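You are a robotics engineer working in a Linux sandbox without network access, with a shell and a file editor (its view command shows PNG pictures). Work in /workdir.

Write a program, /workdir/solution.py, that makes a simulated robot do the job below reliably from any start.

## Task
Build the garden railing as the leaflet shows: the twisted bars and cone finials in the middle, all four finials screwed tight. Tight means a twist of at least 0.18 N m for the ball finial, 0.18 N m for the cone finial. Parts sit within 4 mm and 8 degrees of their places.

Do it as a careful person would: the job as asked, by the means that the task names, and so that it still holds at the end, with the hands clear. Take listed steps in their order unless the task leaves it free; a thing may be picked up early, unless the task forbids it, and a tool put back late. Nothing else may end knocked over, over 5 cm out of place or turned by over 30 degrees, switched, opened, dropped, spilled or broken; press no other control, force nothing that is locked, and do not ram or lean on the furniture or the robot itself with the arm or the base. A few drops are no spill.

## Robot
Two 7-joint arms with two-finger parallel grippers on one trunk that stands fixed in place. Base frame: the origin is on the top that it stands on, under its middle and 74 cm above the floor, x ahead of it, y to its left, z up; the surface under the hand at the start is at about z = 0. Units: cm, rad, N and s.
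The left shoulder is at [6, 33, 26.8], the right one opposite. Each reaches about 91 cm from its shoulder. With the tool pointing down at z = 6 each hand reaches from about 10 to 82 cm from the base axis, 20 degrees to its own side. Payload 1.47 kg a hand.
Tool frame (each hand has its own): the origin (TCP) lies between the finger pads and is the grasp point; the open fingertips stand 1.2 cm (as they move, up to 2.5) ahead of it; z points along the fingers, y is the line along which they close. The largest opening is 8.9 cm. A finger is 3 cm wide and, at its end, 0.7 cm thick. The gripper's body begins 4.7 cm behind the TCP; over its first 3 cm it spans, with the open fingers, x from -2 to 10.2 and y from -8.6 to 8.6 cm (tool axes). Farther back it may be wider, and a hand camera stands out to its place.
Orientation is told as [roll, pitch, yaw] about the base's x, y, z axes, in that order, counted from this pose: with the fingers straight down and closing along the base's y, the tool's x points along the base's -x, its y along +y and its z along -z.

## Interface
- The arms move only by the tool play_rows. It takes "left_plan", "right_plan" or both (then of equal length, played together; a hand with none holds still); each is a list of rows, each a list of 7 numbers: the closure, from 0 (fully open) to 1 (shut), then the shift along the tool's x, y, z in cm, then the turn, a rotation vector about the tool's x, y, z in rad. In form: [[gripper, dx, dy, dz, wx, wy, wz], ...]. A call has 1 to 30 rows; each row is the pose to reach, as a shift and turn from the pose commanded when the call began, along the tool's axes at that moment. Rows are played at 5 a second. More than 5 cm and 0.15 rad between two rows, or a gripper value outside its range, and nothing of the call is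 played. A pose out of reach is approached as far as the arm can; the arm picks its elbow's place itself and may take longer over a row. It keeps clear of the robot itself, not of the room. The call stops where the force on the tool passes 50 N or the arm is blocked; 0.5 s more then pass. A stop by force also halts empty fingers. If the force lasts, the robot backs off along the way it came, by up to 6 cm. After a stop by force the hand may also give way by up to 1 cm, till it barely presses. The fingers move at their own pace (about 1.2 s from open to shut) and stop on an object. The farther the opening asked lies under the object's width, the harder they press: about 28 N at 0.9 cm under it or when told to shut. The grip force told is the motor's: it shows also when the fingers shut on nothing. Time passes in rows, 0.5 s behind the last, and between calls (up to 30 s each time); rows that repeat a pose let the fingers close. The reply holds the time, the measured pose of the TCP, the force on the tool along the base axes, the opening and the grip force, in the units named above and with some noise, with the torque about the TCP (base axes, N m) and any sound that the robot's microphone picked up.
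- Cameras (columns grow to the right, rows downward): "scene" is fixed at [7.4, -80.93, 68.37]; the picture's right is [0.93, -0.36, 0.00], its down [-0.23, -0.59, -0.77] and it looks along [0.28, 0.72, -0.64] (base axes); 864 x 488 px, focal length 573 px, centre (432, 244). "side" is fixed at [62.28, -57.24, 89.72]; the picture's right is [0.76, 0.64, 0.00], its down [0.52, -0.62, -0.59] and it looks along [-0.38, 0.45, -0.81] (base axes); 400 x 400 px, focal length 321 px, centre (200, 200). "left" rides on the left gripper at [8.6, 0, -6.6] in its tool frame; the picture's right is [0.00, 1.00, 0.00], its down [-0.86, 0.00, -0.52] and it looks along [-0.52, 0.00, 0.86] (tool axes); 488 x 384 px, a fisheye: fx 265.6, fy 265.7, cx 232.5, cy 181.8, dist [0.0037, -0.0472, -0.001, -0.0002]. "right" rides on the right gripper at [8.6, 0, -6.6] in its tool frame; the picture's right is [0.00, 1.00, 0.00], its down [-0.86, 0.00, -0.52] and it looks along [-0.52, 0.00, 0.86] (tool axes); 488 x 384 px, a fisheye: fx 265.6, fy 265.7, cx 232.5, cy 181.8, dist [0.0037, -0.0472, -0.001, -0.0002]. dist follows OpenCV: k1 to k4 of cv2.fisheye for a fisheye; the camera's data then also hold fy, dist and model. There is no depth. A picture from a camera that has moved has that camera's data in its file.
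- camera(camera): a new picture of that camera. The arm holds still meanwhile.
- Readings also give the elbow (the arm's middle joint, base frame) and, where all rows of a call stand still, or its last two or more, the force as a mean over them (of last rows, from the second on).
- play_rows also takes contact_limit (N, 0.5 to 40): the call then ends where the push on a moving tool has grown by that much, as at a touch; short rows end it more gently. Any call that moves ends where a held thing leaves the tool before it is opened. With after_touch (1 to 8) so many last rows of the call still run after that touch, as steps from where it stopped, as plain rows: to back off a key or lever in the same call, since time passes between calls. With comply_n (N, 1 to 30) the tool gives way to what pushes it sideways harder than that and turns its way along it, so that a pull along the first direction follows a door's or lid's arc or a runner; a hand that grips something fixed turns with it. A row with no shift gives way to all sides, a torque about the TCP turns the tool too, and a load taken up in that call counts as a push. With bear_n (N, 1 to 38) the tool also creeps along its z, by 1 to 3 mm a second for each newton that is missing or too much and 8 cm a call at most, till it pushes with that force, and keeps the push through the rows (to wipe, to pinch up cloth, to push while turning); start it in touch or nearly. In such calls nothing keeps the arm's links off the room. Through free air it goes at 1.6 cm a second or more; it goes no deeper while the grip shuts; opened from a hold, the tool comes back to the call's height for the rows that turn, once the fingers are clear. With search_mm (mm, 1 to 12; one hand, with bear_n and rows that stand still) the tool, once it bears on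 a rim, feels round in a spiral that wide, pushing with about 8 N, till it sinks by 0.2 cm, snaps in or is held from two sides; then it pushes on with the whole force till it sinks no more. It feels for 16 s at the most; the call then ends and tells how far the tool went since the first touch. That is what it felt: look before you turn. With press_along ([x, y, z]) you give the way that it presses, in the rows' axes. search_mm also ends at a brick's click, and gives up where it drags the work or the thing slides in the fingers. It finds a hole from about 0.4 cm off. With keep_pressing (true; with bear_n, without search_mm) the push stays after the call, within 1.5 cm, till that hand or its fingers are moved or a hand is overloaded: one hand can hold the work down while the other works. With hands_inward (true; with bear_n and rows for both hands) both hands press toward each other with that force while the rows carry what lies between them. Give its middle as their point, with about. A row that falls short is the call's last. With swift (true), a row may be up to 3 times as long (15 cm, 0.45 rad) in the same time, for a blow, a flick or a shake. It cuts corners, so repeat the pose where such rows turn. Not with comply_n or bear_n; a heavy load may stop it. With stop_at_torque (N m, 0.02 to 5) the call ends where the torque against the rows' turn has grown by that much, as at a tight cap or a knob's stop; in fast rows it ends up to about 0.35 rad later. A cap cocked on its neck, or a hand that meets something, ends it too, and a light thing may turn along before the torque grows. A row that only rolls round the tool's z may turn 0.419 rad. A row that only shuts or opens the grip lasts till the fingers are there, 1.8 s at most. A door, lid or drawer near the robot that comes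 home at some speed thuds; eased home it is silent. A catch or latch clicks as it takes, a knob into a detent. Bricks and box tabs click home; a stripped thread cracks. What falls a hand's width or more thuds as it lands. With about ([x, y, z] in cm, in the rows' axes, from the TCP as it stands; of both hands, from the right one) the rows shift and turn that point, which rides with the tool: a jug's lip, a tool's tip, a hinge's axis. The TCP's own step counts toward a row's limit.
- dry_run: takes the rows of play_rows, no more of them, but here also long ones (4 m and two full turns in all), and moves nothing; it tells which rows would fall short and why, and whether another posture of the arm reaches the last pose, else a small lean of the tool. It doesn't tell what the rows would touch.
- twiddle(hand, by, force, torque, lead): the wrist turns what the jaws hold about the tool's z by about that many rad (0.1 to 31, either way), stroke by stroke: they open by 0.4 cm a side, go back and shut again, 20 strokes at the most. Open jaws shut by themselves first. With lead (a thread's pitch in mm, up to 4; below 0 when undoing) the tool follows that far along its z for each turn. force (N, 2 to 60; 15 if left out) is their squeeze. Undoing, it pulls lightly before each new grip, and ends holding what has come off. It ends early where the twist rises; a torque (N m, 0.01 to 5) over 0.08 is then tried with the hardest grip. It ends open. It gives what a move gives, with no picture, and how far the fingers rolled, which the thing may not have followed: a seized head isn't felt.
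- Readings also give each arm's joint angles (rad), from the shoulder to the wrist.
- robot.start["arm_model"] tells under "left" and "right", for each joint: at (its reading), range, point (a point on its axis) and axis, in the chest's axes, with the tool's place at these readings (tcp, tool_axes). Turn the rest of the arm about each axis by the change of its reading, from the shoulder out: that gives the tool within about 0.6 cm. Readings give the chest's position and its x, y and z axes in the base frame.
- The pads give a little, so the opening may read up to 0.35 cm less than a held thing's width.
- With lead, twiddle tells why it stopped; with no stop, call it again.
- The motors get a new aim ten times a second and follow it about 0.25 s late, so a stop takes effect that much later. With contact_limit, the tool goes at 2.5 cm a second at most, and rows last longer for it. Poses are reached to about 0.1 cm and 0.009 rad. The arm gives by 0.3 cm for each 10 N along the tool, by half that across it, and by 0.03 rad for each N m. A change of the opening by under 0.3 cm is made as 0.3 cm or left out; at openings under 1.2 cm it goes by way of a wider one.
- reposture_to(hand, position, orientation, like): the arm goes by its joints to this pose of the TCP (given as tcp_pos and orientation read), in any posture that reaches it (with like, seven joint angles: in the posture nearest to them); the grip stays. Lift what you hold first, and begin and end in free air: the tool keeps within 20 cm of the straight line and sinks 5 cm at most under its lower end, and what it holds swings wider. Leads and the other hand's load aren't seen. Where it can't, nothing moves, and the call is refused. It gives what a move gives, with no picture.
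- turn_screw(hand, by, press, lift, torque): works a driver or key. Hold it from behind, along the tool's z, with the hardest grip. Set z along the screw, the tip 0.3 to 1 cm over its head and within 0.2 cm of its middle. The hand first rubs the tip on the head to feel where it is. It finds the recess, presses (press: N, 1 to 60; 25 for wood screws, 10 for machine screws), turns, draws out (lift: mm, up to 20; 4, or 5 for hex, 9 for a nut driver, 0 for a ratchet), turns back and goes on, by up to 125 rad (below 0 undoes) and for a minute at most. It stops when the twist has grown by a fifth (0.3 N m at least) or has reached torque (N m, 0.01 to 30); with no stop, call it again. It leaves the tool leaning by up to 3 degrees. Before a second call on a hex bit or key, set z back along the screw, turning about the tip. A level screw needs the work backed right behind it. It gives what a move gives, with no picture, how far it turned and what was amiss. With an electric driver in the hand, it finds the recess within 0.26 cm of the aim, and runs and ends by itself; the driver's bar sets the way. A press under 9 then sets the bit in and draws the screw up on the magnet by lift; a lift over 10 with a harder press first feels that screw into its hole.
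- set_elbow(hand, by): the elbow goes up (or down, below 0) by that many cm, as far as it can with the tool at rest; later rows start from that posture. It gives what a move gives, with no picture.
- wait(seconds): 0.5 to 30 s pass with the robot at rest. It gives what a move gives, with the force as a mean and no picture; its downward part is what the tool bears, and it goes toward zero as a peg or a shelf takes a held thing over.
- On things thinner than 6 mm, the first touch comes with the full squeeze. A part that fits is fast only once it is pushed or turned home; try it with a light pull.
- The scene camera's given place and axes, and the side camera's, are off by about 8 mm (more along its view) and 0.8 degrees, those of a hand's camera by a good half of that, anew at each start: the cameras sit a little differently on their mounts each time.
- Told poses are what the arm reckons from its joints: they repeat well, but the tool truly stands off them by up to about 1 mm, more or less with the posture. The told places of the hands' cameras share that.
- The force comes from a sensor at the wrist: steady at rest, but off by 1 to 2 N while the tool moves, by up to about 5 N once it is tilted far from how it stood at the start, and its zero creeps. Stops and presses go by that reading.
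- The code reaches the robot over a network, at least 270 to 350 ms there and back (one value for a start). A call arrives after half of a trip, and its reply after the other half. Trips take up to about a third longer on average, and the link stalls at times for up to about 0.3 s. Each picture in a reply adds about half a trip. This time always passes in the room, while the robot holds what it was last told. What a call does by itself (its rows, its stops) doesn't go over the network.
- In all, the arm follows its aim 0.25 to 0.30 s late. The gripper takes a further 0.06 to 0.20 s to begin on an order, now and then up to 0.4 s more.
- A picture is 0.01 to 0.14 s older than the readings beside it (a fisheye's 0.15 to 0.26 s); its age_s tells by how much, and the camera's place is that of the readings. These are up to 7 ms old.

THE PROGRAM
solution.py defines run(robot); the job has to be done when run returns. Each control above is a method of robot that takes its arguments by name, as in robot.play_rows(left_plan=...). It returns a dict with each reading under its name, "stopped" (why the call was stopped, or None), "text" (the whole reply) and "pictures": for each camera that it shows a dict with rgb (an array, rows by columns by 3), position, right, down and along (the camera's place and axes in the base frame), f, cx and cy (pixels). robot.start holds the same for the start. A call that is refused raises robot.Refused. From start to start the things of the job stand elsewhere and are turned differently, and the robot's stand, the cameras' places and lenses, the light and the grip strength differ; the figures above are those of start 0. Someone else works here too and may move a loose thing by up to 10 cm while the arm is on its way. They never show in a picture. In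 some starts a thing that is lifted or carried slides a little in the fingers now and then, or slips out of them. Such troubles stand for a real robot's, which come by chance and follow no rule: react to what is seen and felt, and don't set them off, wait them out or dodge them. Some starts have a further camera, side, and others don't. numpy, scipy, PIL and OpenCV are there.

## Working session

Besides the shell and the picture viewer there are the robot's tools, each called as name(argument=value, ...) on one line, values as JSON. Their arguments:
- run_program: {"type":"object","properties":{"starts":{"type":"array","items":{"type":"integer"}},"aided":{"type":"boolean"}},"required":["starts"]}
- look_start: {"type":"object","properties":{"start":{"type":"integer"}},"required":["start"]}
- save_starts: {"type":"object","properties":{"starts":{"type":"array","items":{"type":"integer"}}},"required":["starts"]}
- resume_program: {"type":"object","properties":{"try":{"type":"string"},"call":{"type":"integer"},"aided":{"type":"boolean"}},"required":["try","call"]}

Start 0 reads:
clock: 0.0
left_tcp_pos: [42.83, 17.56, 29.39]
left_orientation: [0.0, 0.0, 0.0]
left_contact_force: [0.0, 0.0, 0.0]
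left_wrist_torque: [0.0, 0.0, 0.0]
left_finger_gap: 8.88
left_finger_force: 0.1
left_joint angles: [0.686, -0.279, -0.255, 2.129, -0.072, 1.283, -2.681]
left_elbow: [4.4, 36.0, 56.4]
right_tcp_pos: [35.75, -15.98, 33.46]
right_orientation: [0.0, 0.0, 0.0]
right_contact_force: [0.0, 0.0, 0.0]
right_wrist_torque: [0.0, 0.0, 0.0]
right_finger_gap: 8.88
right_finger_force: 0.0
right_joint angles: [1.035, -0.51, -0.393, 2.171, -0.188, 1.449, -2.429]
right_elbow: [2.6, -42.68, 54.69]
chest position: [-0.0, 0.01, 26.79]
chest axes: [[1.0, -0.0002, 0.0], [0.0002, 1.0, 0.0], [0.0, 0.0, 1.0]]
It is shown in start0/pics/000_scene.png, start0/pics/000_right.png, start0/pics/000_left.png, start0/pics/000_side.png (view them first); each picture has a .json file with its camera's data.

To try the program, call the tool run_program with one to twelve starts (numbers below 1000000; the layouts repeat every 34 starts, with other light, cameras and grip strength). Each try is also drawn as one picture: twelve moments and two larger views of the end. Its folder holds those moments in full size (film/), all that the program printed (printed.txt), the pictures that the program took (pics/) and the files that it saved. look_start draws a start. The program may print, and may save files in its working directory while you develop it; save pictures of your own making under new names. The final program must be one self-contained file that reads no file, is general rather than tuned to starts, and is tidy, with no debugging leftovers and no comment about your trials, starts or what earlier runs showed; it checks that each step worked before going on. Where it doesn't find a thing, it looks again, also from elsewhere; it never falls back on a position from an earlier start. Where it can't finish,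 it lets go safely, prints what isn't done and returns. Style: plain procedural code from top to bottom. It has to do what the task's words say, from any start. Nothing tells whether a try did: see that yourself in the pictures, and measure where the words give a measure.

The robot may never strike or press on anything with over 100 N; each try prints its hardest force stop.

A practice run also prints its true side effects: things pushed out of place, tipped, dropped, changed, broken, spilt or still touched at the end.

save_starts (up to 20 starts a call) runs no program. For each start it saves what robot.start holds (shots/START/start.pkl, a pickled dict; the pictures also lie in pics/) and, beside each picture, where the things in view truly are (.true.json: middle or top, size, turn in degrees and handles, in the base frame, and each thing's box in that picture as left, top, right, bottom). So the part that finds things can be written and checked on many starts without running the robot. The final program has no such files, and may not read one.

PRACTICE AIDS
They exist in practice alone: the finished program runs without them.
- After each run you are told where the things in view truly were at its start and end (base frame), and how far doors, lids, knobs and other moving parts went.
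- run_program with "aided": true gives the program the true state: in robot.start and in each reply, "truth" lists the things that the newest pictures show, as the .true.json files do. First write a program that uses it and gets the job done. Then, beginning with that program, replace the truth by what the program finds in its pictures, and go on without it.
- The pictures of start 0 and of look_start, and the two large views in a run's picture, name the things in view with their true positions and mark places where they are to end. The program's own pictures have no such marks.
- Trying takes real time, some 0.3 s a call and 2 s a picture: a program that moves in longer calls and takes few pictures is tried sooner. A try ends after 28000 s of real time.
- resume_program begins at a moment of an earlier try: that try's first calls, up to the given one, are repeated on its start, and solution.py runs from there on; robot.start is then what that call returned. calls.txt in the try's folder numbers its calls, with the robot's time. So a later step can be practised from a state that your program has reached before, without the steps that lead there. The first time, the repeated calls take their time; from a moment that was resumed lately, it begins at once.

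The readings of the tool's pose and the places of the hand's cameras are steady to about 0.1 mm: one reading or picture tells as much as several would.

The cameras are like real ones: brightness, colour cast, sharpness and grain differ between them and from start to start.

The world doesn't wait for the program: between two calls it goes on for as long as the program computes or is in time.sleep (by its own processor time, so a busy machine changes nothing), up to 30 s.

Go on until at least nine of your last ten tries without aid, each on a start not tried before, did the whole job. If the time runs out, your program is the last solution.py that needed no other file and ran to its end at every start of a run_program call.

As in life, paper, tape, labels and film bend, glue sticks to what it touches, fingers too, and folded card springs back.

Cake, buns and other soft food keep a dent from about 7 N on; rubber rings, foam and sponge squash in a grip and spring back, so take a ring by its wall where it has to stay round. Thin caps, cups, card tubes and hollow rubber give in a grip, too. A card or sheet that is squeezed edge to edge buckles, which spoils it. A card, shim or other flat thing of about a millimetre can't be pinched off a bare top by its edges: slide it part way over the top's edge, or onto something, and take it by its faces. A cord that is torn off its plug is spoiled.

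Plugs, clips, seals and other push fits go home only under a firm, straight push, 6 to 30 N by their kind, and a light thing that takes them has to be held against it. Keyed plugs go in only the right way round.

```bash
cd /workdir; ls -laR . | head -60; nproc; python3 --version
```

```text
.:
total 16
drwxr-xr-x  4 agent agent 4096 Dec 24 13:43 .
drwxr-xr-x 22 root  root  4096 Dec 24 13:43 ..
drwxr-xr-x  2 agent agent 4096 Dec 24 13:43 pics
drwxr-xr-x  3 agent agent 4096 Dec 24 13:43 start0

./pics:
total 8
drwxr-xr-x 2 agent agent 4096 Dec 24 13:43 .
drwxr-xr-x 4 agent agent 4096 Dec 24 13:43 ..

./start0:
total 12
drwxr-xr-x 3 agent agent 4096 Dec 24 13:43 .
drwxr-xr-x 4 agent agent 4096 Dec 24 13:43 ..
drwxr-xr-x 2 agent agent 4096 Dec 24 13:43 pics

./start0/pics:
total 1484
drwxr-xr-x 2 agent agent   4096 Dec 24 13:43 .
drwxr-xr-x 3 agent agent   4096 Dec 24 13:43 ..
-rw-r--r-- 1 agent agent    270 Jan  1  1970 000_left.json
-rw-r--r-- 1 agent agent 257060 Jan  1  1970 000_left.png
-rw-r--r-- 1 agent agent    267 Jan  1  1970 000_right.json
-rw-r--r-- 1 agent agent 294328 Jan  1  1970 000_right.png
-rw-r--r-- 1 agent agent    194 Jan  1  1970 000_scene.json
-rw-r--r-- 1 agent agent 668657 Jan  1  1970 000_scene.png
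-rw-r--r-- 1 agent agent    194 Jan  1  1970 000_side.json
-rw-r--r-- 1 agent agent 266521 Jan  1  1970 000_side.png
2
Python 3.13.15
```

View /workdir/start0/pics/000_scene.png

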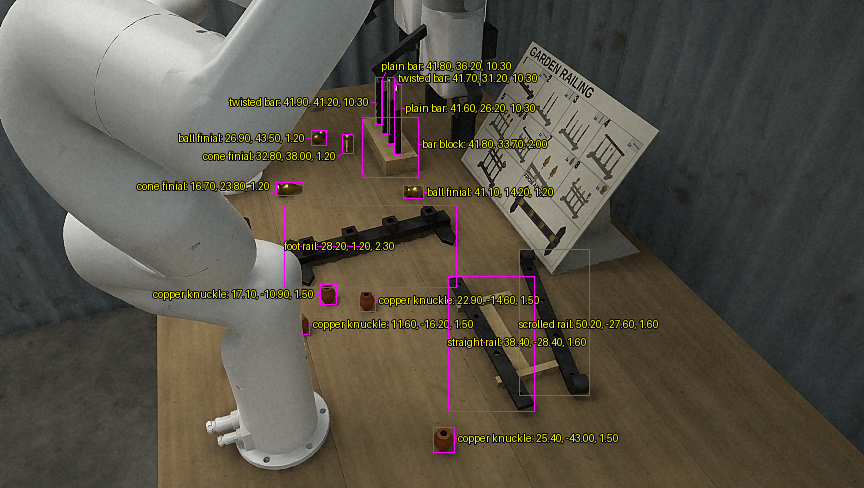

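View /workdir/start0/pics/000_right.png

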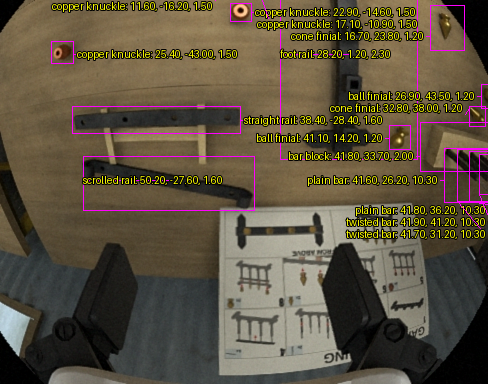

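View /workdir/start0/pics/000_left.png

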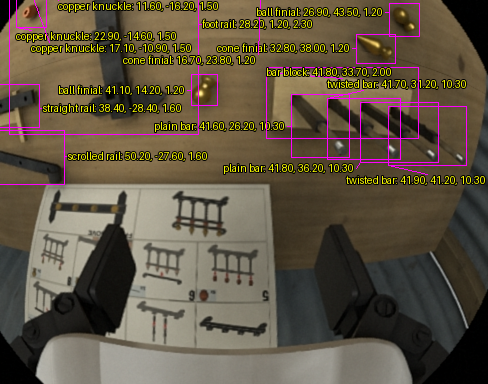

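View /workdir/start0/pics/000_side.png

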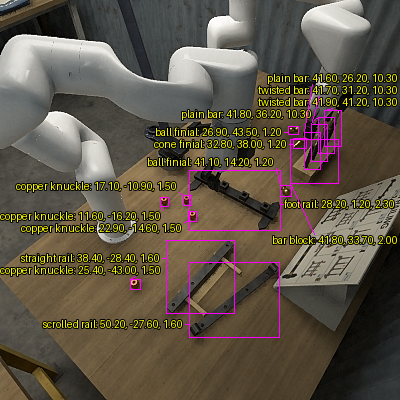

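save_starts(starts=[0,1,2,3,4,5,6,7,8,9,10,11,12,13,14,15,16,17,18,19])

```text
shots/0: start.pkl, pics/000_scene.true.json, pics/000_right.true.json, pics/000_left.true.json, pics/000_side.true.json
shots/1: start.pkl, pics/000_scene.true.json, pics/000_right.true.json, pics/000_left.true.json, pics/000_side.true.json
shots/2: start.pkl, pics/000_scene.true.json, pics/000_right.true.json, pics/000_left.true.json, pics/000_side.true.json
shots/3: start.pkl, pics/000_scene.true.json, pics/000_right.true.json, pics/000_left.true.json, pics/000_side.true.json
shots/4: start.pkl, pics/000_scene.true.json, pics/000_right.true.json, pics/000_left.true.json, pics/000_side.true.json
shots/5: start.pkl, pics/000_scene.true.json, pics/000_right.true.json, pics/000_left.true.json, pics/000_side.true.json
shots/6: start.pkl, pics/000_scene.true.json, pics/000_right.true.json, pics/000_left.true.json, pics/000_side.true.json
shots/7: start.pkl, pics/000_scene.true.json, pics/000_right.true.json, pics/000_left.true.json, pics/000_side.true.json
shots/8: start.pkl, pics/000_scene.true.json, pics/000_right.true.json, pics/000_left.true.json, pics/000_side.true.json
shots/9: start.pkl, pics/000_scene.true.json, pics/000_right.true.json, pics/000_left.true.json, pics/000_side.true.json
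shots/10: start.pkl, pics/000_scene.true.json, pics/000_right.true.json, pics/000_left.true.json, pics/000_side.true.json
shots/11: start.pkl, pics/000_scene.true.json, pics/000_right.true.json, pics/000_left.true.json, pics/000_side.true.json
shots/12: start.pkl, pics/000_scene.true.json, pics/000_right.true.json, pics/000_left.true.json, pics/000_side.true.json
shots/13: start.pkl, pics/000_scene.true.json, pics/000_right.true.json, pics/000_left.true.json, pics/000_side.true.json
shots/14: start.pkl, pics/000_scene.true.json, pics/000_right.true.json, pics/000_left.true.json, pics/000_side.true.json
shots/15: start.pkl, pics/000_scene.true.json, pics/000_right.true.json, pics/000_left.true.json, pics/000_side.true.json
shots/16: start.pkl, pics/000_scene.true.json, pics/000_right.true.json, pics/000_left.true.json, pics/000_side.true.json
shots/17: start.pkl, pics/000_scene.true.json, pics/000_right.true.json, pics/000_left.true.json, pics/000_side.true.json
shots/18: start.pkl, pics/000_scene.true.json, pics/000_right.true.json, pics/000_left.true.json, pics/000_side.true.json
shots/19: start.pkl, pics/000_scene.true.json, pics/000_right.true.json, pics/000_left.true.json, pics/000_side.true.json
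```

```bash
cd /workdir; cat start0/pics/*.json; pip list 2>/dev/null; free -g; which gcc g++ cc
```

```text
{"position": [34.17, 17.5, 36.06], "right": [-0.0004, 1.0, -0.0006], "down": [0.8555, 0.0007, 0.5177], "along": [0.5177, -0.0003, -0.8555], "f": 265.6, "cx": 232.5, "cy": 181.8, "fy": 265.7, "dist": [0.0037, -0.0472, -0.001, -0.0002], "model": "fisheye", "age_s": 0.204}{"position": [27.14, -15.98, 40.04], "right": [-0.0006, 1.0, 0.0], "down": [0.8559, 0.0005, 0.5173], "along": [0.5173, 0.0004, -0.8559], "f": 265.6, "cx": 232.5, "cy": 181.8, "fy": 265.7, "dist": [0.0037, -0.0472, -0.001, -0.0002], "model": "fisheye", "age_s": 0.213}{"position": [7.4, -80.93, 68.37], "right": [0.9338, -0.3578, 0.0], "down": [-0.2272, -0.5931, -0.7724], "along": [0.2763, 0.7212, -0.6352], "f": 572.8, "cx": 432.0, "cy": 244.0, "age_s": 0.032}{"position": [62.28, -57.24, 89.72], "right": [0.7647, 0.6443, 0.0], "down": [0.5211, -0.6185, -0.5881], "along": [-0.379, 0.4498, -0.8088], "f": 320.8, "cx": 200.0, "cy": 200.0, "age_s": 0.044}               total        used        free      shared  buff/cache   available
Mem:               3           0           3           0           0           3
Swap:              0           0           0which: no gcc in (/usr/local/sbin:/usr/local/bin:/usr/sbin:/usr/bin:/sbin:/bin)
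which: no g++ in (/usr/local/sbin:/usr/local/bin:/usr/sbin:/usr/bin:/sbin:/bin)
which: no cc in (/usr/local/sbin:/usr/local/bin:/usr/sbin:/usr/bin:/sbin:/bin)
```

save_starts(starts=[20,21,22,23,24,25,26,27,28,29,30,31,32,33])

```text
shots/20: start.pkl, pics/000_scene.true.json, pics/000_right.true.json, pics/000_left.true.json, pics/000_side.true.json
shots/21: start.pkl, pics/000_scene.true.json, pics/000_right.true.json, pics/000_left.true.json, pics/000_side.true.json
shots/22: start.pkl, pics/000_scene.true.json, pics/000_right.true.json, pics/000_left.true.json, pics/000_side.true.json
shots/23: start.pkl, pics/000_scene.true.json, pics/000_right.true.json, pics/000_left.true.json, pics/000_side.true.json
shots/24: start.pkl, pics/000_scene.true.json, pics/000_right.true.json, pics/000_left.true.json, pics/000_side.true.json
shots/25: start.pkl, pics/000_scene.true.json, pics/000_right.true.json, pics/000_left.true.json, pics/000_side.true.json
shots/26: start.pkl, pics/000_scene.true.json, pics/000_right.true.json, pics/000_left.true.json, pics/000_side.true.json
shots/27: start.pkl, pics/000_scene.true.json, pics/000_right.true.json, pics/000_left.true.json, pics/000_side.true.json
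shots/28: start.pkl, pics/000_scene.true.json, pics/000_right.true.json, pics/000_left.true.json, pics/000_side.true.json
shots/29: start.pkl, pics/000_scene.true.json, pics/000_right.true.json, pics/000_left.true.json, pics/000_side.true.json
shots/30: start.pkl, pics/000_scene.true.json, pics/000_right.true.json, pics/000_left.true.json, pics/000_side.true.json
shots/31: start.pkl, pics/000_scene.true.json, pics/000_right.true.json, pics/000_left.true.json, pics/000_side.true.json
shots/32: start.pkl, pics/000_scene.true.json, pics/000_right.true.json, pics/000_left.true.json, pics/000_side.true.json
shots/33: start.pkl, pics/000_scene.true.json, pics/000_right.true.json, pics/000_left.true.json, pics/000_side.true.json
```

```bash
cd /workdir; ls shots/0/pics; cat shots/0/pics/000_scene.true.json; python3 -c "
import pickle,pprint
d=pickle.load(open('shots/0/start.pkl','rb'))
for k,v in d.items():
    if k=='pictures':
        for c,p in v.items(): print(c,{a:(b if a!='rgb' else b.shape) for a,b in p.items()})
    else: print(k, v)
import cv2,scipy,numpy,PIL;print(cv2.__version__,scipy.__version__,numpy.__version__,PIL.__version__)
"; python3 -c "import matplotlib" ; python3 -c "import mujoco"; python3 -c "import sklearn"
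```

```text
000_left.json
000_left.png
000_left.true.json
000_right.json
000_right.png
000_right.true.json
000_scene.json
000_scene.png
000_scene.true.json
000_side.json
000_side.png
000_side.true.json
{"time_s": 0.0, "things": [{"name": "foot rail", "centre": [28.2, 1.2, 2.3], "size": [32.0, 13.6, 4.6], "yaw": -176.0, "tilt": 0, "foot_top_z": [0.0, 4.6], "box": [284, 205, 456, 287]}, {"name": "plain bar", "centre": [41.8, 36.2, 10.3], "size": [1.2, 1.2, 19.0], "yaw": -91.0, "tilt": 0, "foot_top_z": [0.8, 19.8], "box": [381, 81, 389, 134]}, {"name": "copper knuckle", "centre": [11.6, -16.2, 1.5], "size": [2.7, 2.7, 3.0], "yaw": 59.0, "tilt": 0, "foot_top_z": [0.0, 3.0], "box": [301, 313, 309, 334]}, {"name": "twisted bar", "centre": [41.9, 41.2, 10.3], "size": [1.5, 1.5, 19.0], "yaw": -91.0, "tilt": 0, "foot_top_z": [0.8, 19.8], "box": [375, 77, 382, 124]}, {"name": "copper knuckle", "centre": [22.9, -14.6, 1.5], "size": [2.7, 2.7, 3.0], "yaw": 48.0, "tilt": 0, "foot_top_z": [0.0, 3.0], "box": [359, 291, 375, 311]}, {"name": "twisted bar", "centre": [41.7, 31.2, 10.3], "size": [1.5, 1.5, 19.0], "yaw": -91.0, "tilt": 0, "foot_top_z": [0.8, 19.8], "box": [387, 77, 394, 144]}, {"name": "copper knuckle", "centre": [25.4, -43.0, 1.5], "size": [2.7, 2.7, 3.0], "yaw": -121.0, "tilt": 0, "foot_top_z": [0.0, 3.0], "box": [433, 427, 454, 452]}, {"name": "plain bar", "centre": [41.6, 26.2, 10.3], "size": [1.2, 1.2, 19.0], "yaw": -91.0, "tilt": 0, "foot_top_z": [0.8, 19.8], "box": [394, 84, 401, 154]}, {"name": "copper knuckle", "centre": [17.1, -10.9, 1.5], "size": [2.7, 2.7, 3.0], "yaw": 127.0, "tilt": 0, "foot_top_z": [0.0, 3.0], "box": [320, 284, 336, 304]}, {"name": "straight rail", "centre": [38.4, -28.4, 1.6], "size": [27.6, 2.4, 0.8], "yaw": -91.0, "tilt": 0, "foot_top_z":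 [1.2, 2.0], "box": [448, 276, 534, 411]}, {"name": "scrolled rail", "centre": [50.2, -27.6, 1.6], "size": [31.2, 2.4, 3.2], "yaw": 77.0, "tilt": 0, "foot_top_z": [0.0, 3.2], "box": [519, 249, 589, 395]}, {"name": "ball finial", "centre": [41.1, 14.2, 1.2], "size": [2.7, 2.6, 3.9], "yaw": 62.0, "tilt": 87, "foot_top_z": [-0.1, 2.6], "box": [403, 185, 423, 198]}, {"name": "cone finial", "centre": [32.8, 38.0, 1.2], "size": [2.7, 2.6, 5.5], "yaw": -18.0, "tilt": 101, "foot_top_z": [-0.6, 2.9], "box": [342, 134, 353, 153]}, {"name": "cone finial", "centre": [16.7, 23.8, 1.2], "size": [2.7, 2.6, 5.5], "yaw": 96.0, "tilt": 101, "foot_top_z": [-0.6, 2.9], "box": [276, 182, 303, 195]}, {"name": "ball finial", "centre": [26.9, 43.5, 1.2], "size": [2.7, 2.6, 3.9], "yaw": -36.0, "tilt": 87, "foot_top_z": [-0.1, 2.6], "box": [311, 130, 326, 145]}, {"name": "bar block", "centre": [41.8, 33.7, 2.0], "size": [21.0, 7.5, 4.0], "yaw": -91.0, "tilt": 0, "foot_top_z": [0.0, 4.0], "box": [362, 117, 418, 177]}]}stopped None
text clock: 0.0
left_tcp_pos: [42.83, 17.56, 29.39]
left_orientation: [0.0, 0.0, 0.0]
left_contact_force: [0.0, 0.0, 0.0]
left_wrist_torque: [0.0, 0.0, 0.0]
left_finger_gap: 8.88
left_finger_force: 0.1
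left_joint angles: [0.686, -0.279, -0.255, 2.129, -0.072, 1.283, -2.681]
left_elbow: [4.4, 36.0, 56.4]
right_tcp_pos: [35.75, -15.98, 33.46]
right_orientation: [0.0, 0.0, 0.0]
right_contact_force: [0.0, 0.0, 0.0]
right_wrist_torque: [0.0, 0.0, 0.0]
right_finger_gap: 8.88
right_finger_force: 0.0
right_joint angles: [1.035, -0.51, -0.393, 2.171, -0.188, 1.449, -2.429]
right_elbow: [2.6, -42.68, 54.69]
chest position: [-0.0, 0.01, 26.79]
chest axes: [[1.0, -0.0002, 0.0], [0.0002, 1.0, 0.0], [0.0, 0.0, 1.0]]
clock 0.0
left_tcp_pos [42.83, 17.56, 29.39]
left_orientation [0.0, 0.0, 0.0]
left_contact_force [0.0, 0.0, 0.0]
left_wrist_torque [0.0, 0.0, 0.0]
left_finger_gap 8.88
left_finger_force 0.1
left_joint angles [0.686, -0.279, -0.255, 2.129, -0.072, 1.283, -2.681]
left_elbow [4.4, 36.0, 56.4]
right_tcp_pos [35.75, -15.98, 33.46]
right_orientation [0.0, 0.0, 0.0]
right_contact_force [0.0, 0.0, 0.0]
right_wrist_torque [0.0, 0.0, 0.0]
right_finger_gap 8.88
right_finger_force 0.0
right_joint angles [1.035, -0.51, -0.393, 2.171, -0.188, 1.449, -2.429]
right_elbow [2.6, -42.68, 54.69]
chest position [-0.0, 0.01, 26.79]
chest axes [[1.0, -0.0002, 0.0], [0.0002, 1.0, 0.0], [0.0, 0.0, 1.0]]
scene {'position': array([  7.4 , -80.93,  68.37]), 'right': array([ 0.9338, -0.3578,  0.    ]), 'down': array([-0.2272, -0.5931, -0.7724]), 'along': array([ 0.2763,  0.7212, -0.6352]), 'f': 572.8, 'cx': 432.0, 'cy': 244.0, 'age_s': 0.032, 'rgb': (488, 864, 3)}
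right {'position': array([ 27.14, -15.98,  40.04]), 'right': array([-6.e-04,  1.e+00,  0.e+00]), 'down': array([8.559e-01, 5.000e-04, 5.173e-01]), 'along': array([ 5.173e-01,  4.000e-04, -8.559e-01]), 'f': 265.6, 'cx': 232.5, 'cy': 181.8, 'fy': 265.7, 'dist': array([ 0.0037, -0.0472, -0.001 , -0.0002]), 'model': 'fisheye', 'age_s': 0.213, 'rgb': (384, 488, 3)}
left {'position': array([34.17, 17.5 , 36.06]), 'right': array([-4.e-04,  1.e+00, -6.e-04]), 'down': array([8.555e-01, 7.000e-04, 5.177e-01]), 'along': array([ 5.177e-01, -3.000e-04, -8.555e-01]), 'f': 265.6, 'cx': 232.5, 'cy': 181.8, 'fy': 265.7, 'dist': array([ 0.0037, -0.0472, -0.001 , -0.0002]), 'model': 'fisheye', 'age_s': 0.204, 'rgb': (384, 488, 3)}
side {'position': array([ 62.28, -57.24,  89.72]), 'right': array([0.7647, 0.6443, 0.    ]), 'down': array([ 0.5211, -0.6185, -0.5881]), 'along': array([-0.379 ,  0.4498, -0.8088]), 'f': 320.8, 'cx': 200.0, 'cy': 200.0, 'age_s': 0.044, 'rgb': (400, 400, 3)}
arm_model {'left': {'at': [0.68557, -0.2789, -0.25447, 2.12965, -0.07243, 1.28247, -2.68083], 'range': [[-3.05433, 3.05433], [-2.02458, 2.05949], [-3.05433, 3.05433], [-0.05236, 3.15905], [-3.05433, 3.05433], [-1.65806, 3.10669], [-3.05433, 3.05433]], 'point': [[6.0, 33.0, 0.0], [6.0, 33.0, 0.0], [-0.24, 38.11, 28.17], [4.38, 36.04, 29.57], [36.0, 20.95, 27.26], [36.0, 20.95, 27.26], [42.81, 17.57, 17.57]], 'axis': [[0.0, 0.0, -1.0], [0.633, 0.7741, 0.0], [0.2131, -0.1742, -0.9614], [0.4253, 0.9024, -0.0693], [-0.8588, 0.4265, 0.2838], [0.4449, 0.8956, 0.0001], [-0.0006, 0.0002, 1.0]], 'slides': [False, False, False, False, False, False, False], 'tcp': [42.82, 17.57, 2.59], 'tool_axes': [[-1.0, 0.0003, -0.0006], [0.0003, 1.0, -0.0002], [0.0006, -0.0002, -1.0]]}, 'right': {'at': [1.03568, -0.50946, -0.39252, 2.17136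, -0.18902, 1.44845, -2.4295], 'range': [[-3.05433, 3.05433], [-2.02458, 2.05949], [-3.05433, 3.05433], [-0.05236, 3.15905], [-3.05433, 3.05433], [-1.65806, 3.10669], [-3.05433, 3.05433]], 'point': [[6.0, -33.0, 0.0], [6.0, -33.0, 0.0], [-1.29, -45.29, 25.58], [2.6, -42.67, 27.95], [29.99, -20.96, 31.34], [29.99, -20.96, 31.34], [35.74, -15.99, 21.64]], 'axis': [[0.0, 0.0, 1.0], [-0.8602, 0.51, 0.0], [-0.2487, -0.4196, 0.873], [-0.6245, 0.7584, 0.1866], [0.7514, 0.6486, -0.1216], [-0.6534, 0.757, 0.0001], [0.0003, 0.0004, -1.0]], 'slides': [False, False, False, False, False, False, False], 'tcp': [35.75, -15.98, 6.66], 'tool_axes': [[-1.0, 0.0001, -0.0003], [0.0001, 1.0, 0.0004], [0.0003, 0.0004, -1.0]]}}
4.12.0 1.16.1 2.3.5 12.3.0Traceback (most recent call last):
  File "<string>", line 1, in <module>
    import matplotlib
ModuleNotFoundError: No module named 'matplotlib'
Traceback (most recent call last):
  File "<string>", line 1, in <module>
    import sklearn
ModuleNotFoundError: No module named 'sklearn'
```

```bash
cd /workdir; mkdir -p tmp; cat > tmp/mont.py <<'E'
import sys,cv2,numpy as np
def mont(ims,cols,scale=1):
    h=max(i.shape[0] for i in ims); w=max(i.shape[1] for i in ims)
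    rows=(len(ims)+cols-1)//cols
    out=np.zeros((rows*h,cols*w,3),np.uint8)
    for k,i in enumerate(ims):
        out[k//cols*h:k//cols*h+i.shape[0],k%cols*w:k%cols*w+i.shape[1]]=i
    if scale!=1: out=cv2.resize(out,None,fx=scale,fy=scale,interpolation=cv2.INTER_CUBIC if scale>1 else cv2.INTER_AREA)
    return out
if __name__=='__main__':
    cv2.imwrite(sys.argv[1],mont([cv2.imread(f) for f in sys.argv[4:]],int(sys.argv[2]),float(sys.argv[3])))
E
python3 - <<'E'
import cv2
im=cv2.imread('/workdir/shots/0/pics/000_scene.png')
cv2.imwrite('/workdir/tmp/a.png',cv2.resize(im[30:290,440:680],None,fx=5,fy=5,interpolation=cv2.INTER_CUBIC))
cv2.imwrite('/workdir/tmp/b.png',cv2.resize(im[60:470,250:620],None,fx=3,fy=3,interpolation=cv2.INTER_CUBIC))
E
python3 - <<'E'
import json,glob,pickle
for s in range(34):
    d=pickle.load(open(f'/workdir/shots/{s}/start.pkl','rb'))
    T={}
    for f in glob.glob(f'/workdir/shots/{s}/pics/*.true.json'):
        for t in json.load(open(f))['things']: T[(t['name'],tuple(t['centre']))]=t
    print(s,list(d['pictures']),d['pictures']['scene']['position'],d['left_tcp_pos'],d['right_tcp_pos'],d['chest position'],len(T))
    for n in ['foot rail','straight rail','scrolled rail','bar block']:
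        for k,t in T.items():
            if k[0]==n: print('   ',n,t['centre'],t['size'],t['yaw'],end=';')
    print()
E
```

```text
0 ['scene', 'right', 'left', 'side'] [  7.4  -80.93  68.37] [42.83, 17.56, 29.39] [35.75, -15.98, 33.46] [-0.0, 0.01, 26.79] 16
    foot rail [28.2, 1.2, 2.3] [32.0, 13.6, 4.6] -176.0;    straight rail [38.4, -28.4, 1.6] [27.6, 2.4, 0.8] -91.0;    scrolled rail [50.2, -27.6, 1.6] [31.2, 2.4, 3.2] 77.0;    bar block [41.8, 33.7, 2.0] [21.0, 7.5, 4.0] -91.0;
1 ['scene', 'right', 'left', 'side'] [  43.59 -124.68   93.88] [44.73, 11.88, 25.09] [41.57, -20.33, 26.08] [-0.01, 0.0, 26.81] 16
    foot rail [27.6, -2.4, 2.3] [32.0, 13.6, 4.6] 165.0;    straight rail [39.1, -35.0, 1.6] [27.6, 2.4, 0.8] -97.0;    scrolled rail [48.0, -45.6, 1.6] [31.2, 2.4, 3.2] 96.0;    bar block [43.0, 26.5, 2.0] [21.0, 7.5, 4.0] -125.0;
2 ['scene', 'right', 'left', 'side'] [49.11 53.38 86.73] [38.49, 7.31, 29.8] [39.19, -24.66, 31.63] [0.01, 0.0, 26.79] 16
    foot rail [28.2, -7.7, 2.3] [32.0, 13.6, 4.6] -89.0;    straight rail [42.9, -37.2, 1.6] [27.6, 2.4, 0.8] -71.0;    scrolled rail [18.2, -52.3, 1.6] [31.2, 2.4, 3.2] 88.0;    bar block [44.3, 16.9, 2.0] [21.0, 7.5, 4.0] -93.0;
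3 ['scene', 'right', 'left', 'side'] [  44.96 -158.9   104.78] [45.13, 10.41, 28.07] [50.0, -28.73, 26.03] [0.01, -0.01, 26.79] 16
    foot rail [22.9, -8.4, 2.3] [32.0, 13.6, 4.6] -176.0;    straight rail [38.5, -41.8, 1.6] [27.6, 2.4, 0.8] -91.0;    scrolled rail [44.9, -42.0, 2.8] [31.2, 2.4, 3.2] -91.0;
4 ['scene', 'right', 'left', 'side'] [56.87 53.09 79.65] [38.8, 5.27, 31.42] [47.59, -41.15, 24.83] [0.01, 0.01, 26.81] 16
    foot rail [23.5, -12.0, 2.3] [32.0, 13.6, 4.6] -90.0;    straight rail [36.8, -36.5, 1.6] [27.6, 2.4, 0.8] -80.0;    scrolled rail [43.1, -35.4, 2.8] [31.2, 2.4, 3.2] -80.0;
5 ['scene', 'right', 'left', 'side'] [-16.02 -43.6   96.77] [42.99, 17.12, 30.27] [41.02, -21.39, 25.57] [-0.01, -0.01, 26.81] 16
    foot rail [28.5, -7.0, 2.3] [32.0, 13.6, 4.6] -90.0;    straight rail [43.7, -27.6, 1.6] [27.6, 2.4, 0.8] -79.0;    scrolled rail [52.5, -12.5, 1.6] [31.2, 2.4, 3.2] 91.0;
6 ['scene', 'right', 'left', 'side'] [ 30.41 -94.37  65.08] [45.96, -5.37, 22.73] [39.72, -50.15, 26.76] [0.0, -0.0, 26.8] 16
    foot rail [28.5, -17.0, 2.3] [32.0, 13.6, 4.6] -90.0;    straight rail [39.5, -42.1, 1.6] [27.6, 2.4, 0.8] -86.0;    scrolled rail [48.3, -31.2, 2.0] [31.2, 2.4, 3.2] 97.0;    bar block [42.4, 1.0, 2.0] [21.0, 7.5, 4.0] -81.0;
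7 ['scene', 'right', 'left', 'side'] [ 23.47 -97.47  73.45] [46.22, -1.99, 28.17] [39.7, -50.89, 35.23] [0.0, -0.0, 26.81] 16
    foot rail [22.7, -27.0, 2.3] [32.0, 13.6, 4.6] 86.0;    straight rail [40.1, -47.8, 1.6] [27.6, 2.4, 0.8] -92.0;    scrolled rail [46.5, -48.1, 2.8] [31.2, 2.4, 3.2] -92.0;    bar block [42.4, 15.8, 2.0] [21.0, 7.5, 4.0] -123.0;
8 ['scene', 'right', 'left', 'side'] [65.96 48.78 83.7 ] [45.06, 10.55, 25.24] [43.39, -33.02, 25.24] [0.0, -0.01, 26.78] 16
    foot rail [24.5, -1.0, 2.3] [32.0, 13.6, 4.6] 4.0;    straight rail [31.9, -37.5, 1.6] [27.6, 2.4, 0.8] -108.0;    scrolled rail [42.4, -27.3, 2.5] [31.2, 2.4, 3.2] 75.0;
9 ['scene', 'right', 'left', 'side'] [ 39.25 -81.02  78.96] [43.03, 16.98, 27.99] [44.4, -12.98, 26.83] [-0.0, -0.02, 26.8] 16
    foot rail [32.3, -0.2, 2.3] [32.0, 13.6, 4.6] -177.0;    straight rail [38.3, -39.9, 1.6] [27.6, 2.4, 0.8] -74.0;    scrolled rail [41.6, -29.6, 2.7] [31.2, 2.4, 3.2] -72.0;    bar block [35.0, 24.0, 2.0] [21.0, 7.5, 4.0] -90.0;
10 ['scene', 'right', 'left', 'side'] [  51.84 -151.87  107.39] [44.15, 13.89, 28.96] [39.26, -24.6, 31.39] [0.02, 0.0, 26.8] 16
    foot rail [23.5, -2.0, 2.3] [32.0, 13.6, 4.6] -90.0;    straight rail [36.0, -25.8, 1.6] [27.6, 2.4, 0.8] -80.0;    scrolled rail [46.7, -26.8, 1.6] [31.2, 2.4, 3.2] 93.0;    bar block [39.8, 26.8, 2.0] [21.0, 7.5, 4.0] -58.0;
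11 ['scene', 'right', 'left', 'side'] [ -60.41 -140.89  122.01] [46.19, 2.46, 25.09] [37.35, -44.21, 32.41] [-0.0, -0.0, 26.79] 16
    foot rail [27.8, -15.7, 2.3] [32.0, 13.6, 4.6] -12.0;    straight rail [38.6, -42.3, 1.6] [27.6, 2.4, 0.8] -91.0;    scrolled rail [28.0, -66.5, 1.6] [31.2, 2.4, 3.2] 87.0;    bar block [35.8, 9.0, 2.0] [21.0, 7.5, 4.0] -60.0;
12 ['scene', 'right', 'left', 'side'] [  47.96 -113.92   83.63] [37.41, 11.61, 32.27] [38.9, -25.04, 28.98] [0.02, -0.02, 26.8] 16
    foot rail [26.3, -9.3, 2.3] [32.0, 13.6, 4.6] 88.0;    straight rail [46.2, -25.9, 1.6] [27.6, 2.4, 0.8] -92.0;    scrolled rail [50.6, -29.4, 2.8] [31.2, 2.4, 3.2] -95.0;
13 ['scene', 'right', 'left', 'side'] [ 67.28 -60.55  92.34] [37.01, 12.71, 31.02] [34.76, -18.02, 33.59] [0.02, 0.02, 26.79] 16
    foot rail [26.8, -5.8, 2.3] [32.0, 13.6, 4.6] 176.0;    straight rail [35.5, -36.9, 1.6] [27.6, 2.4, 0.8] -113.0;    scrolled rail [41.4, -39.4, 2.8] [31.2, 2.4, 3.2] -113.0;    bar block [43.1, 16.0, 2.0] [21.0, 7.5, 4.0] -127.0;
14 ['scene', 'right', 'left', 'side'] [  28.18 -154.34  108.16] [42.69, 17.83, 27.23] [43.4, -16.07, 25.31] [-0.02, 0.0, 26.81] 16
    foot rail [36.8, -0.9, 2.3] [32.0, 13.6, 4.6] -175.0;    straight rail [29.9, -40.9, 1.6] [27.6, 2.4, 0.8] -81.0;    scrolled rail [36.2, -39.9, 2.8] [31.2, 2.4, 3.2] -81.0;    bar block [37.5, 24.4, 2.0] [21.0, 7.5, 4.0] -82.0;
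15 ['scene', 'right', 'left', 'side'] [ 66.06 -57.55  92.87] [38.19, 8.67, 33.93] [36.78, -28.16, 32.22] [0.02, 0.0, 26.79] 16
    foot rail [26.1, -6.7, 2.3] [32.0, 13.6, 4.6] -13.0;    straight rail [37.6, -37.4, 1.6] [27.6, 2.4, 0.8] -85.0;    scrolled rail [44.0, -36.8, 2.8] [31.2, 2.4, 3.2] -85.0;
16 ['scene', 'right', 'left', 'side'] [  24.7  -139.73  144.51] [46.27, -0.67, 30.69] [40.46, -42.87, 26.63] [-0.02, -0.0, 26.8] 16
    foot rail [26.2, -12.2, 2.3] [32.0, 13.6, 4.6] 0.0;    straight rail [43.6, -39.4, 1.6] [27.6, 2.4, 0.8] -94.0;    scrolled rail [34.2, -54.5, 1.6] [31.2, 2.4, 3.2] -92.0;
17 ['scene', 'right', 'left', 'side'] [108.93  39.45  74.47] [44.33, 22.66, 27.89] [44.71, -12.01, 28.6] [-0.01, -0.01, 26.81] 16
    foot rail [42.0, 15.6, 2.3] [32.0, 13.6, 4.6] -171.0;    straight rail [24.0, -8.2, 1.6] [27.6, 2.4, 0.8] 171.0;    scrolled rail [6.7, 16.6, 1.6] [31.2, 2.4, 3.2] 18.0;
18 ['scene', 'right', 'left', 'side'] [ 32.17 -87.1   68.48] [44.42, 12.96, 28.3] [42.34, -18.72, 27.88] [0.0, 0.0, 26.8] 16
    foot rail [21.8, -6.9, 2.3] [32.0, 13.6, 4.6] -89.0;    straight rail [39.2, -34.9, 1.6] [27.6, 2.4, 0.8] -87.0;    scrolled rail [45.6, -34.6, 2.8] [31.2, 2.4, 3.2] -87.0;    bar block [37.8, 13.4, 2.0] [21.0, 7.5, 4.0] -104.0;
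19 ['scene', 'right', 'left', 'side'] [ -53.29 -109.52  137.48] [42.74, 17.8, 27.6] [40.68, -22.03, 27.29] [-0.01, 0.0, 26.8] 16
    foot rail [31.4, -1.7, 2.3] [32.0, 13.6, 4.6] 159.0;    straight rail [42.4, -36.0, 1.6] [27.6, 2.4, 0.8] -80.0;    scrolled rail [51.3, -43.0, 2.8] [31.2, 2.4, 3.2] 92.0;    bar block [40.0, 26.1, 2.0] [21.0, 7.5, 4.0] -102.0;
20 ['scene', 'right', 'left', 'side'] [60.88 44.43 87.25] [36.02, 15.34, 31.28] [43.97, -25.37, 26.84] [-0.0, -0.0, 26.81] 16
    foot rail [26.8, -9.3, 2.3] [32.0, 13.6, 4.6] -90.0;    straight rail [39.2, -28.6, 1.6] [27.6, 2.4, 0.8] -84.0;    scrolled rail [43.1, -4.2, 1.6] [31.2, 2.4, 3.2] 97.0;
21 ['scene', 'right', 'left', 'side'] [ 54.31 -89.7   75.99] [39.04, 2.9, 29.5] [27.62, -66.7, 28.88] [-0.03, -0.0, 26.8] 16
    foot rail [30.9, -13.7, 2.3] [32.0, 13.6, 4.6] -3.0;    straight rail [33.5, -44.0, 1.6] [27.6, 2.4, 0.8] -89.0;    scrolled rail [39.9, -43.9, 2.8] [31.2, 2.4, 3.2] -89.0;    bar block [42.0, 15.1, 2.0] [21.0, 7.5, 4.0] -105.0;
22 ['scene', 'right', 'left', 'side'] [  33.59 -101.03   72.92] [46.24, -1.46, 31.47] [21.8, -69.82, 29.1] [-0.02, 0.01, 26.8] 16
    foot rail [25.6, -18.3, 2.3] [32.0, 13.6, 4.6] -95.0;    straight rail [38.9, -42.1, 1.6] [27.6, 2.4, 0.8] -92.0;    scrolled rail [50.4, -30.8, 1.6] [31.2, 2.4, 3.2] -89.0;    bar block [39.0, 17.9, 2.0] [21.0, 7.5, 4.0] -79.0;
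23 ['scene', 'right', 'left', 'side'] [ 43.15 -75.94  89.59] [46.19, 2.66, 29.85] [46.59, -46.68, 26.96] [0.0, -0.01, 26.8] 16
    foot rail [31.6, -17.4, 2.3] [32.0, 13.6, 4.6] -5.0;    straight rail [39.0, -42.8, 1.6] [27.6, 2.4, 0.8] -97.0;    scrolled rail [45.4, -43.6, 2.8] [31.2, 2.4, 3.2] -97.0;
24 ['scene', 'right', 'left', 'side'] [-9.78 18.19 93.18] [45.83, 6.43, 25.03] [40.64, -34.59, 28.82] [0.01, -0.0, 26.8] 16
    foot rail [30.0, -10.0, 2.3] [32.0, 13.6, 4.6] 178.0;    straight rail [36.9, -46.6, 1.6] [27.6, 2.4, 0.8] -95.0;    scrolled rail [43.3, -47.1, 2.8] [31.2, 2.4, 3.2] -95.0;    bar block [36.1, 10.9, 2.0] [21.0, 7.5, 4.0] -73.0;
25 ['scene', 'right', 'left', 'side'] [44.91 82.46 77.  ] [36.26, 45.35, 31.05] [46.05, 4.63, 25.22] [0.01, -0.0, 26.79] 16
    foot rail [26.6, 24.1, 2.3] [32.0, 13.6, 4.6] -87.0;    straight rail [39.8, 5.6, 1.6] [27.6, 2.4, 0.8] -90.0;    scrolled rail [50.4, 11.6, 2.0] [31.2, 2.4, 3.2] -77.0;
26 ['scene', 'right', 'left', 'side'] [  62.05 -117.73  151.56] [36.19, 15.02, 33.05] [57.07, -33.53, 24.97] [0.02, 0.0, 26.8] 16
    foot rail [28.2, -6.4, 2.3] [32.0, 13.6, 4.6] 172.0;    straight rail [42.1, -38.6, 1.6] [27.6, 2.4, 0.8] -78.0;    scrolled rail [48.4, -37.2, 2.8] [31.2, 2.4, 3.2] -78.0;
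27 ['scene', 'right', 'left', 'side'] [ 23.9  -96.84  67.34] [50.23, 9.03, 26.99] [40.85, -21.67, 31.12] [0.02, -0.01, 26.8] 16
    foot rail [19.6, -12.2, 2.3] [32.0, 13.6, 4.6] -92.0;    straight rail [37.1, -23.7, 1.6] [27.6, 2.4, 0.8] -108.0;    scrolled rail [47.0, -12.2, 2.4] [31.2, 2.4, 3.2] 79.0;    bar block [45.1, 19.8, 2.0] [21.0, 7.5, 4.0] -85.0;
28 ['scene', 'right', 'left', 'side'] [ 60.31 -68.61  77.47] [46.22, 29.44, 27.75] [36.12, -15.21, 32.12] [0.01, -0.02, 26.79] 16
    foot rail [34.8, 2.6, 2.3] [32.0, 13.6, 4.6] 175.0;    straight rail [36.1, -27.9, 1.6] [27.6, 2.4, 0.8] -92.0;    scrolled rail [45.1, -28.9, 2.4] [31.2, 2.4, 3.2] -107.0;    bar block [43.3, 32.4, 2.0] [21.0, 7.5, 4.0] -60.0;
29 ['scene', 'right', 'left', 'side'] [59.56 50.87 68.05] [38.44, 7.48, 30.96] [43.86, -24.89, 31.49] [-0.01, 0.01, 26.82] 16
    foot rail [28.5, -17.0, 2.3] [32.0, 13.6, 4.6] -90.0;    straight rail [42.1, -39.5, 1.6] [27.6, 2.4, 0.8] -95.0;    scrolled rail [48.5, -42.0, 2.8] [31.2, 2.4, 3.2] 91.0;    bar block [34.6, 16.9, 2.0] [21.0, 7.5, 4.0] -93.0;
30 ['scene', 'right', 'left', 'side'] [-9.33 -2.3  78.12] [45.41, 8.91, 26.6] [40.1, -23.13, 33.0] [-0.01, -0.0, 26.78] 16
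    foot rail [23.5, -12.0, 2.3] [32.0, 13.6, 4.6] -90.0;    straight rail [39.6, -34.3, 1.6] [27.6, 2.4, 0.8] -86.0;    scrolled rail [46.2, -27.8, 2.8] [31.2, 2.4, 3.2] 95.0;    bar block [39.7, 19.4, 2.0] [21.0, 7.5, 4.0] -119.0;
31 ['scene', 'right', 'left', 'side'] [ 34.63 -72.81  72.27] [37.86, 26.6, 29.05] [52.35, -3.25, 26.14] [-0.0, -0.0, 26.81] 16
    foot rail [24.9, 8.5, 2.3] [32.0, 13.6, 4.6] 4.0;    straight rail [26.8, -17.9, 1.6] [27.6, 2.4, 0.8] -112.0;    scrolled rail [32.8, -20.3, 2.8] [31.2, 2.4, 3.2] -112.0;
32 ['scene', 'right', 'left', 'side'] [-28.7   46.14  91.04] [35.54, 29.6, 35.59] [46.3, -0.32, 30.63] [-0.0, 0.01, 26.8] 16
    foot rail [27.0, 5.0, 2.3] [32.0, 13.6, 4.6] -95.0;    straight rail [41.7, -26.2, 1.6] [27.6, 2.4, 0.8] -85.0;    scrolled rail [30.7, -37.6, 1.6] [31.2, 2.4, 3.2] -93.0;
33 ['scene', 'right', 'left', 'side'] [-9.37 -0.46 77.76] [51.56, 9.24, 27.18] [37.27, -27.4, 32.73] [0.02, -0.01, 26.8] 16
    foot rail [37.4, -8.0, 2.3] [32.0, 13.6, 4.6] 0.0;    straight rail [33.1, -36.6, 1.6] [27.6, 2.4, 0.8] -70.0;    scrolled rail [39.1, -34.4, 2.8] [31.2, 2.4, 3.2] -70.0;    bar block [37.5, 11.6, 2.0] [21.0, 7.5, 4.0] -88.0;
```

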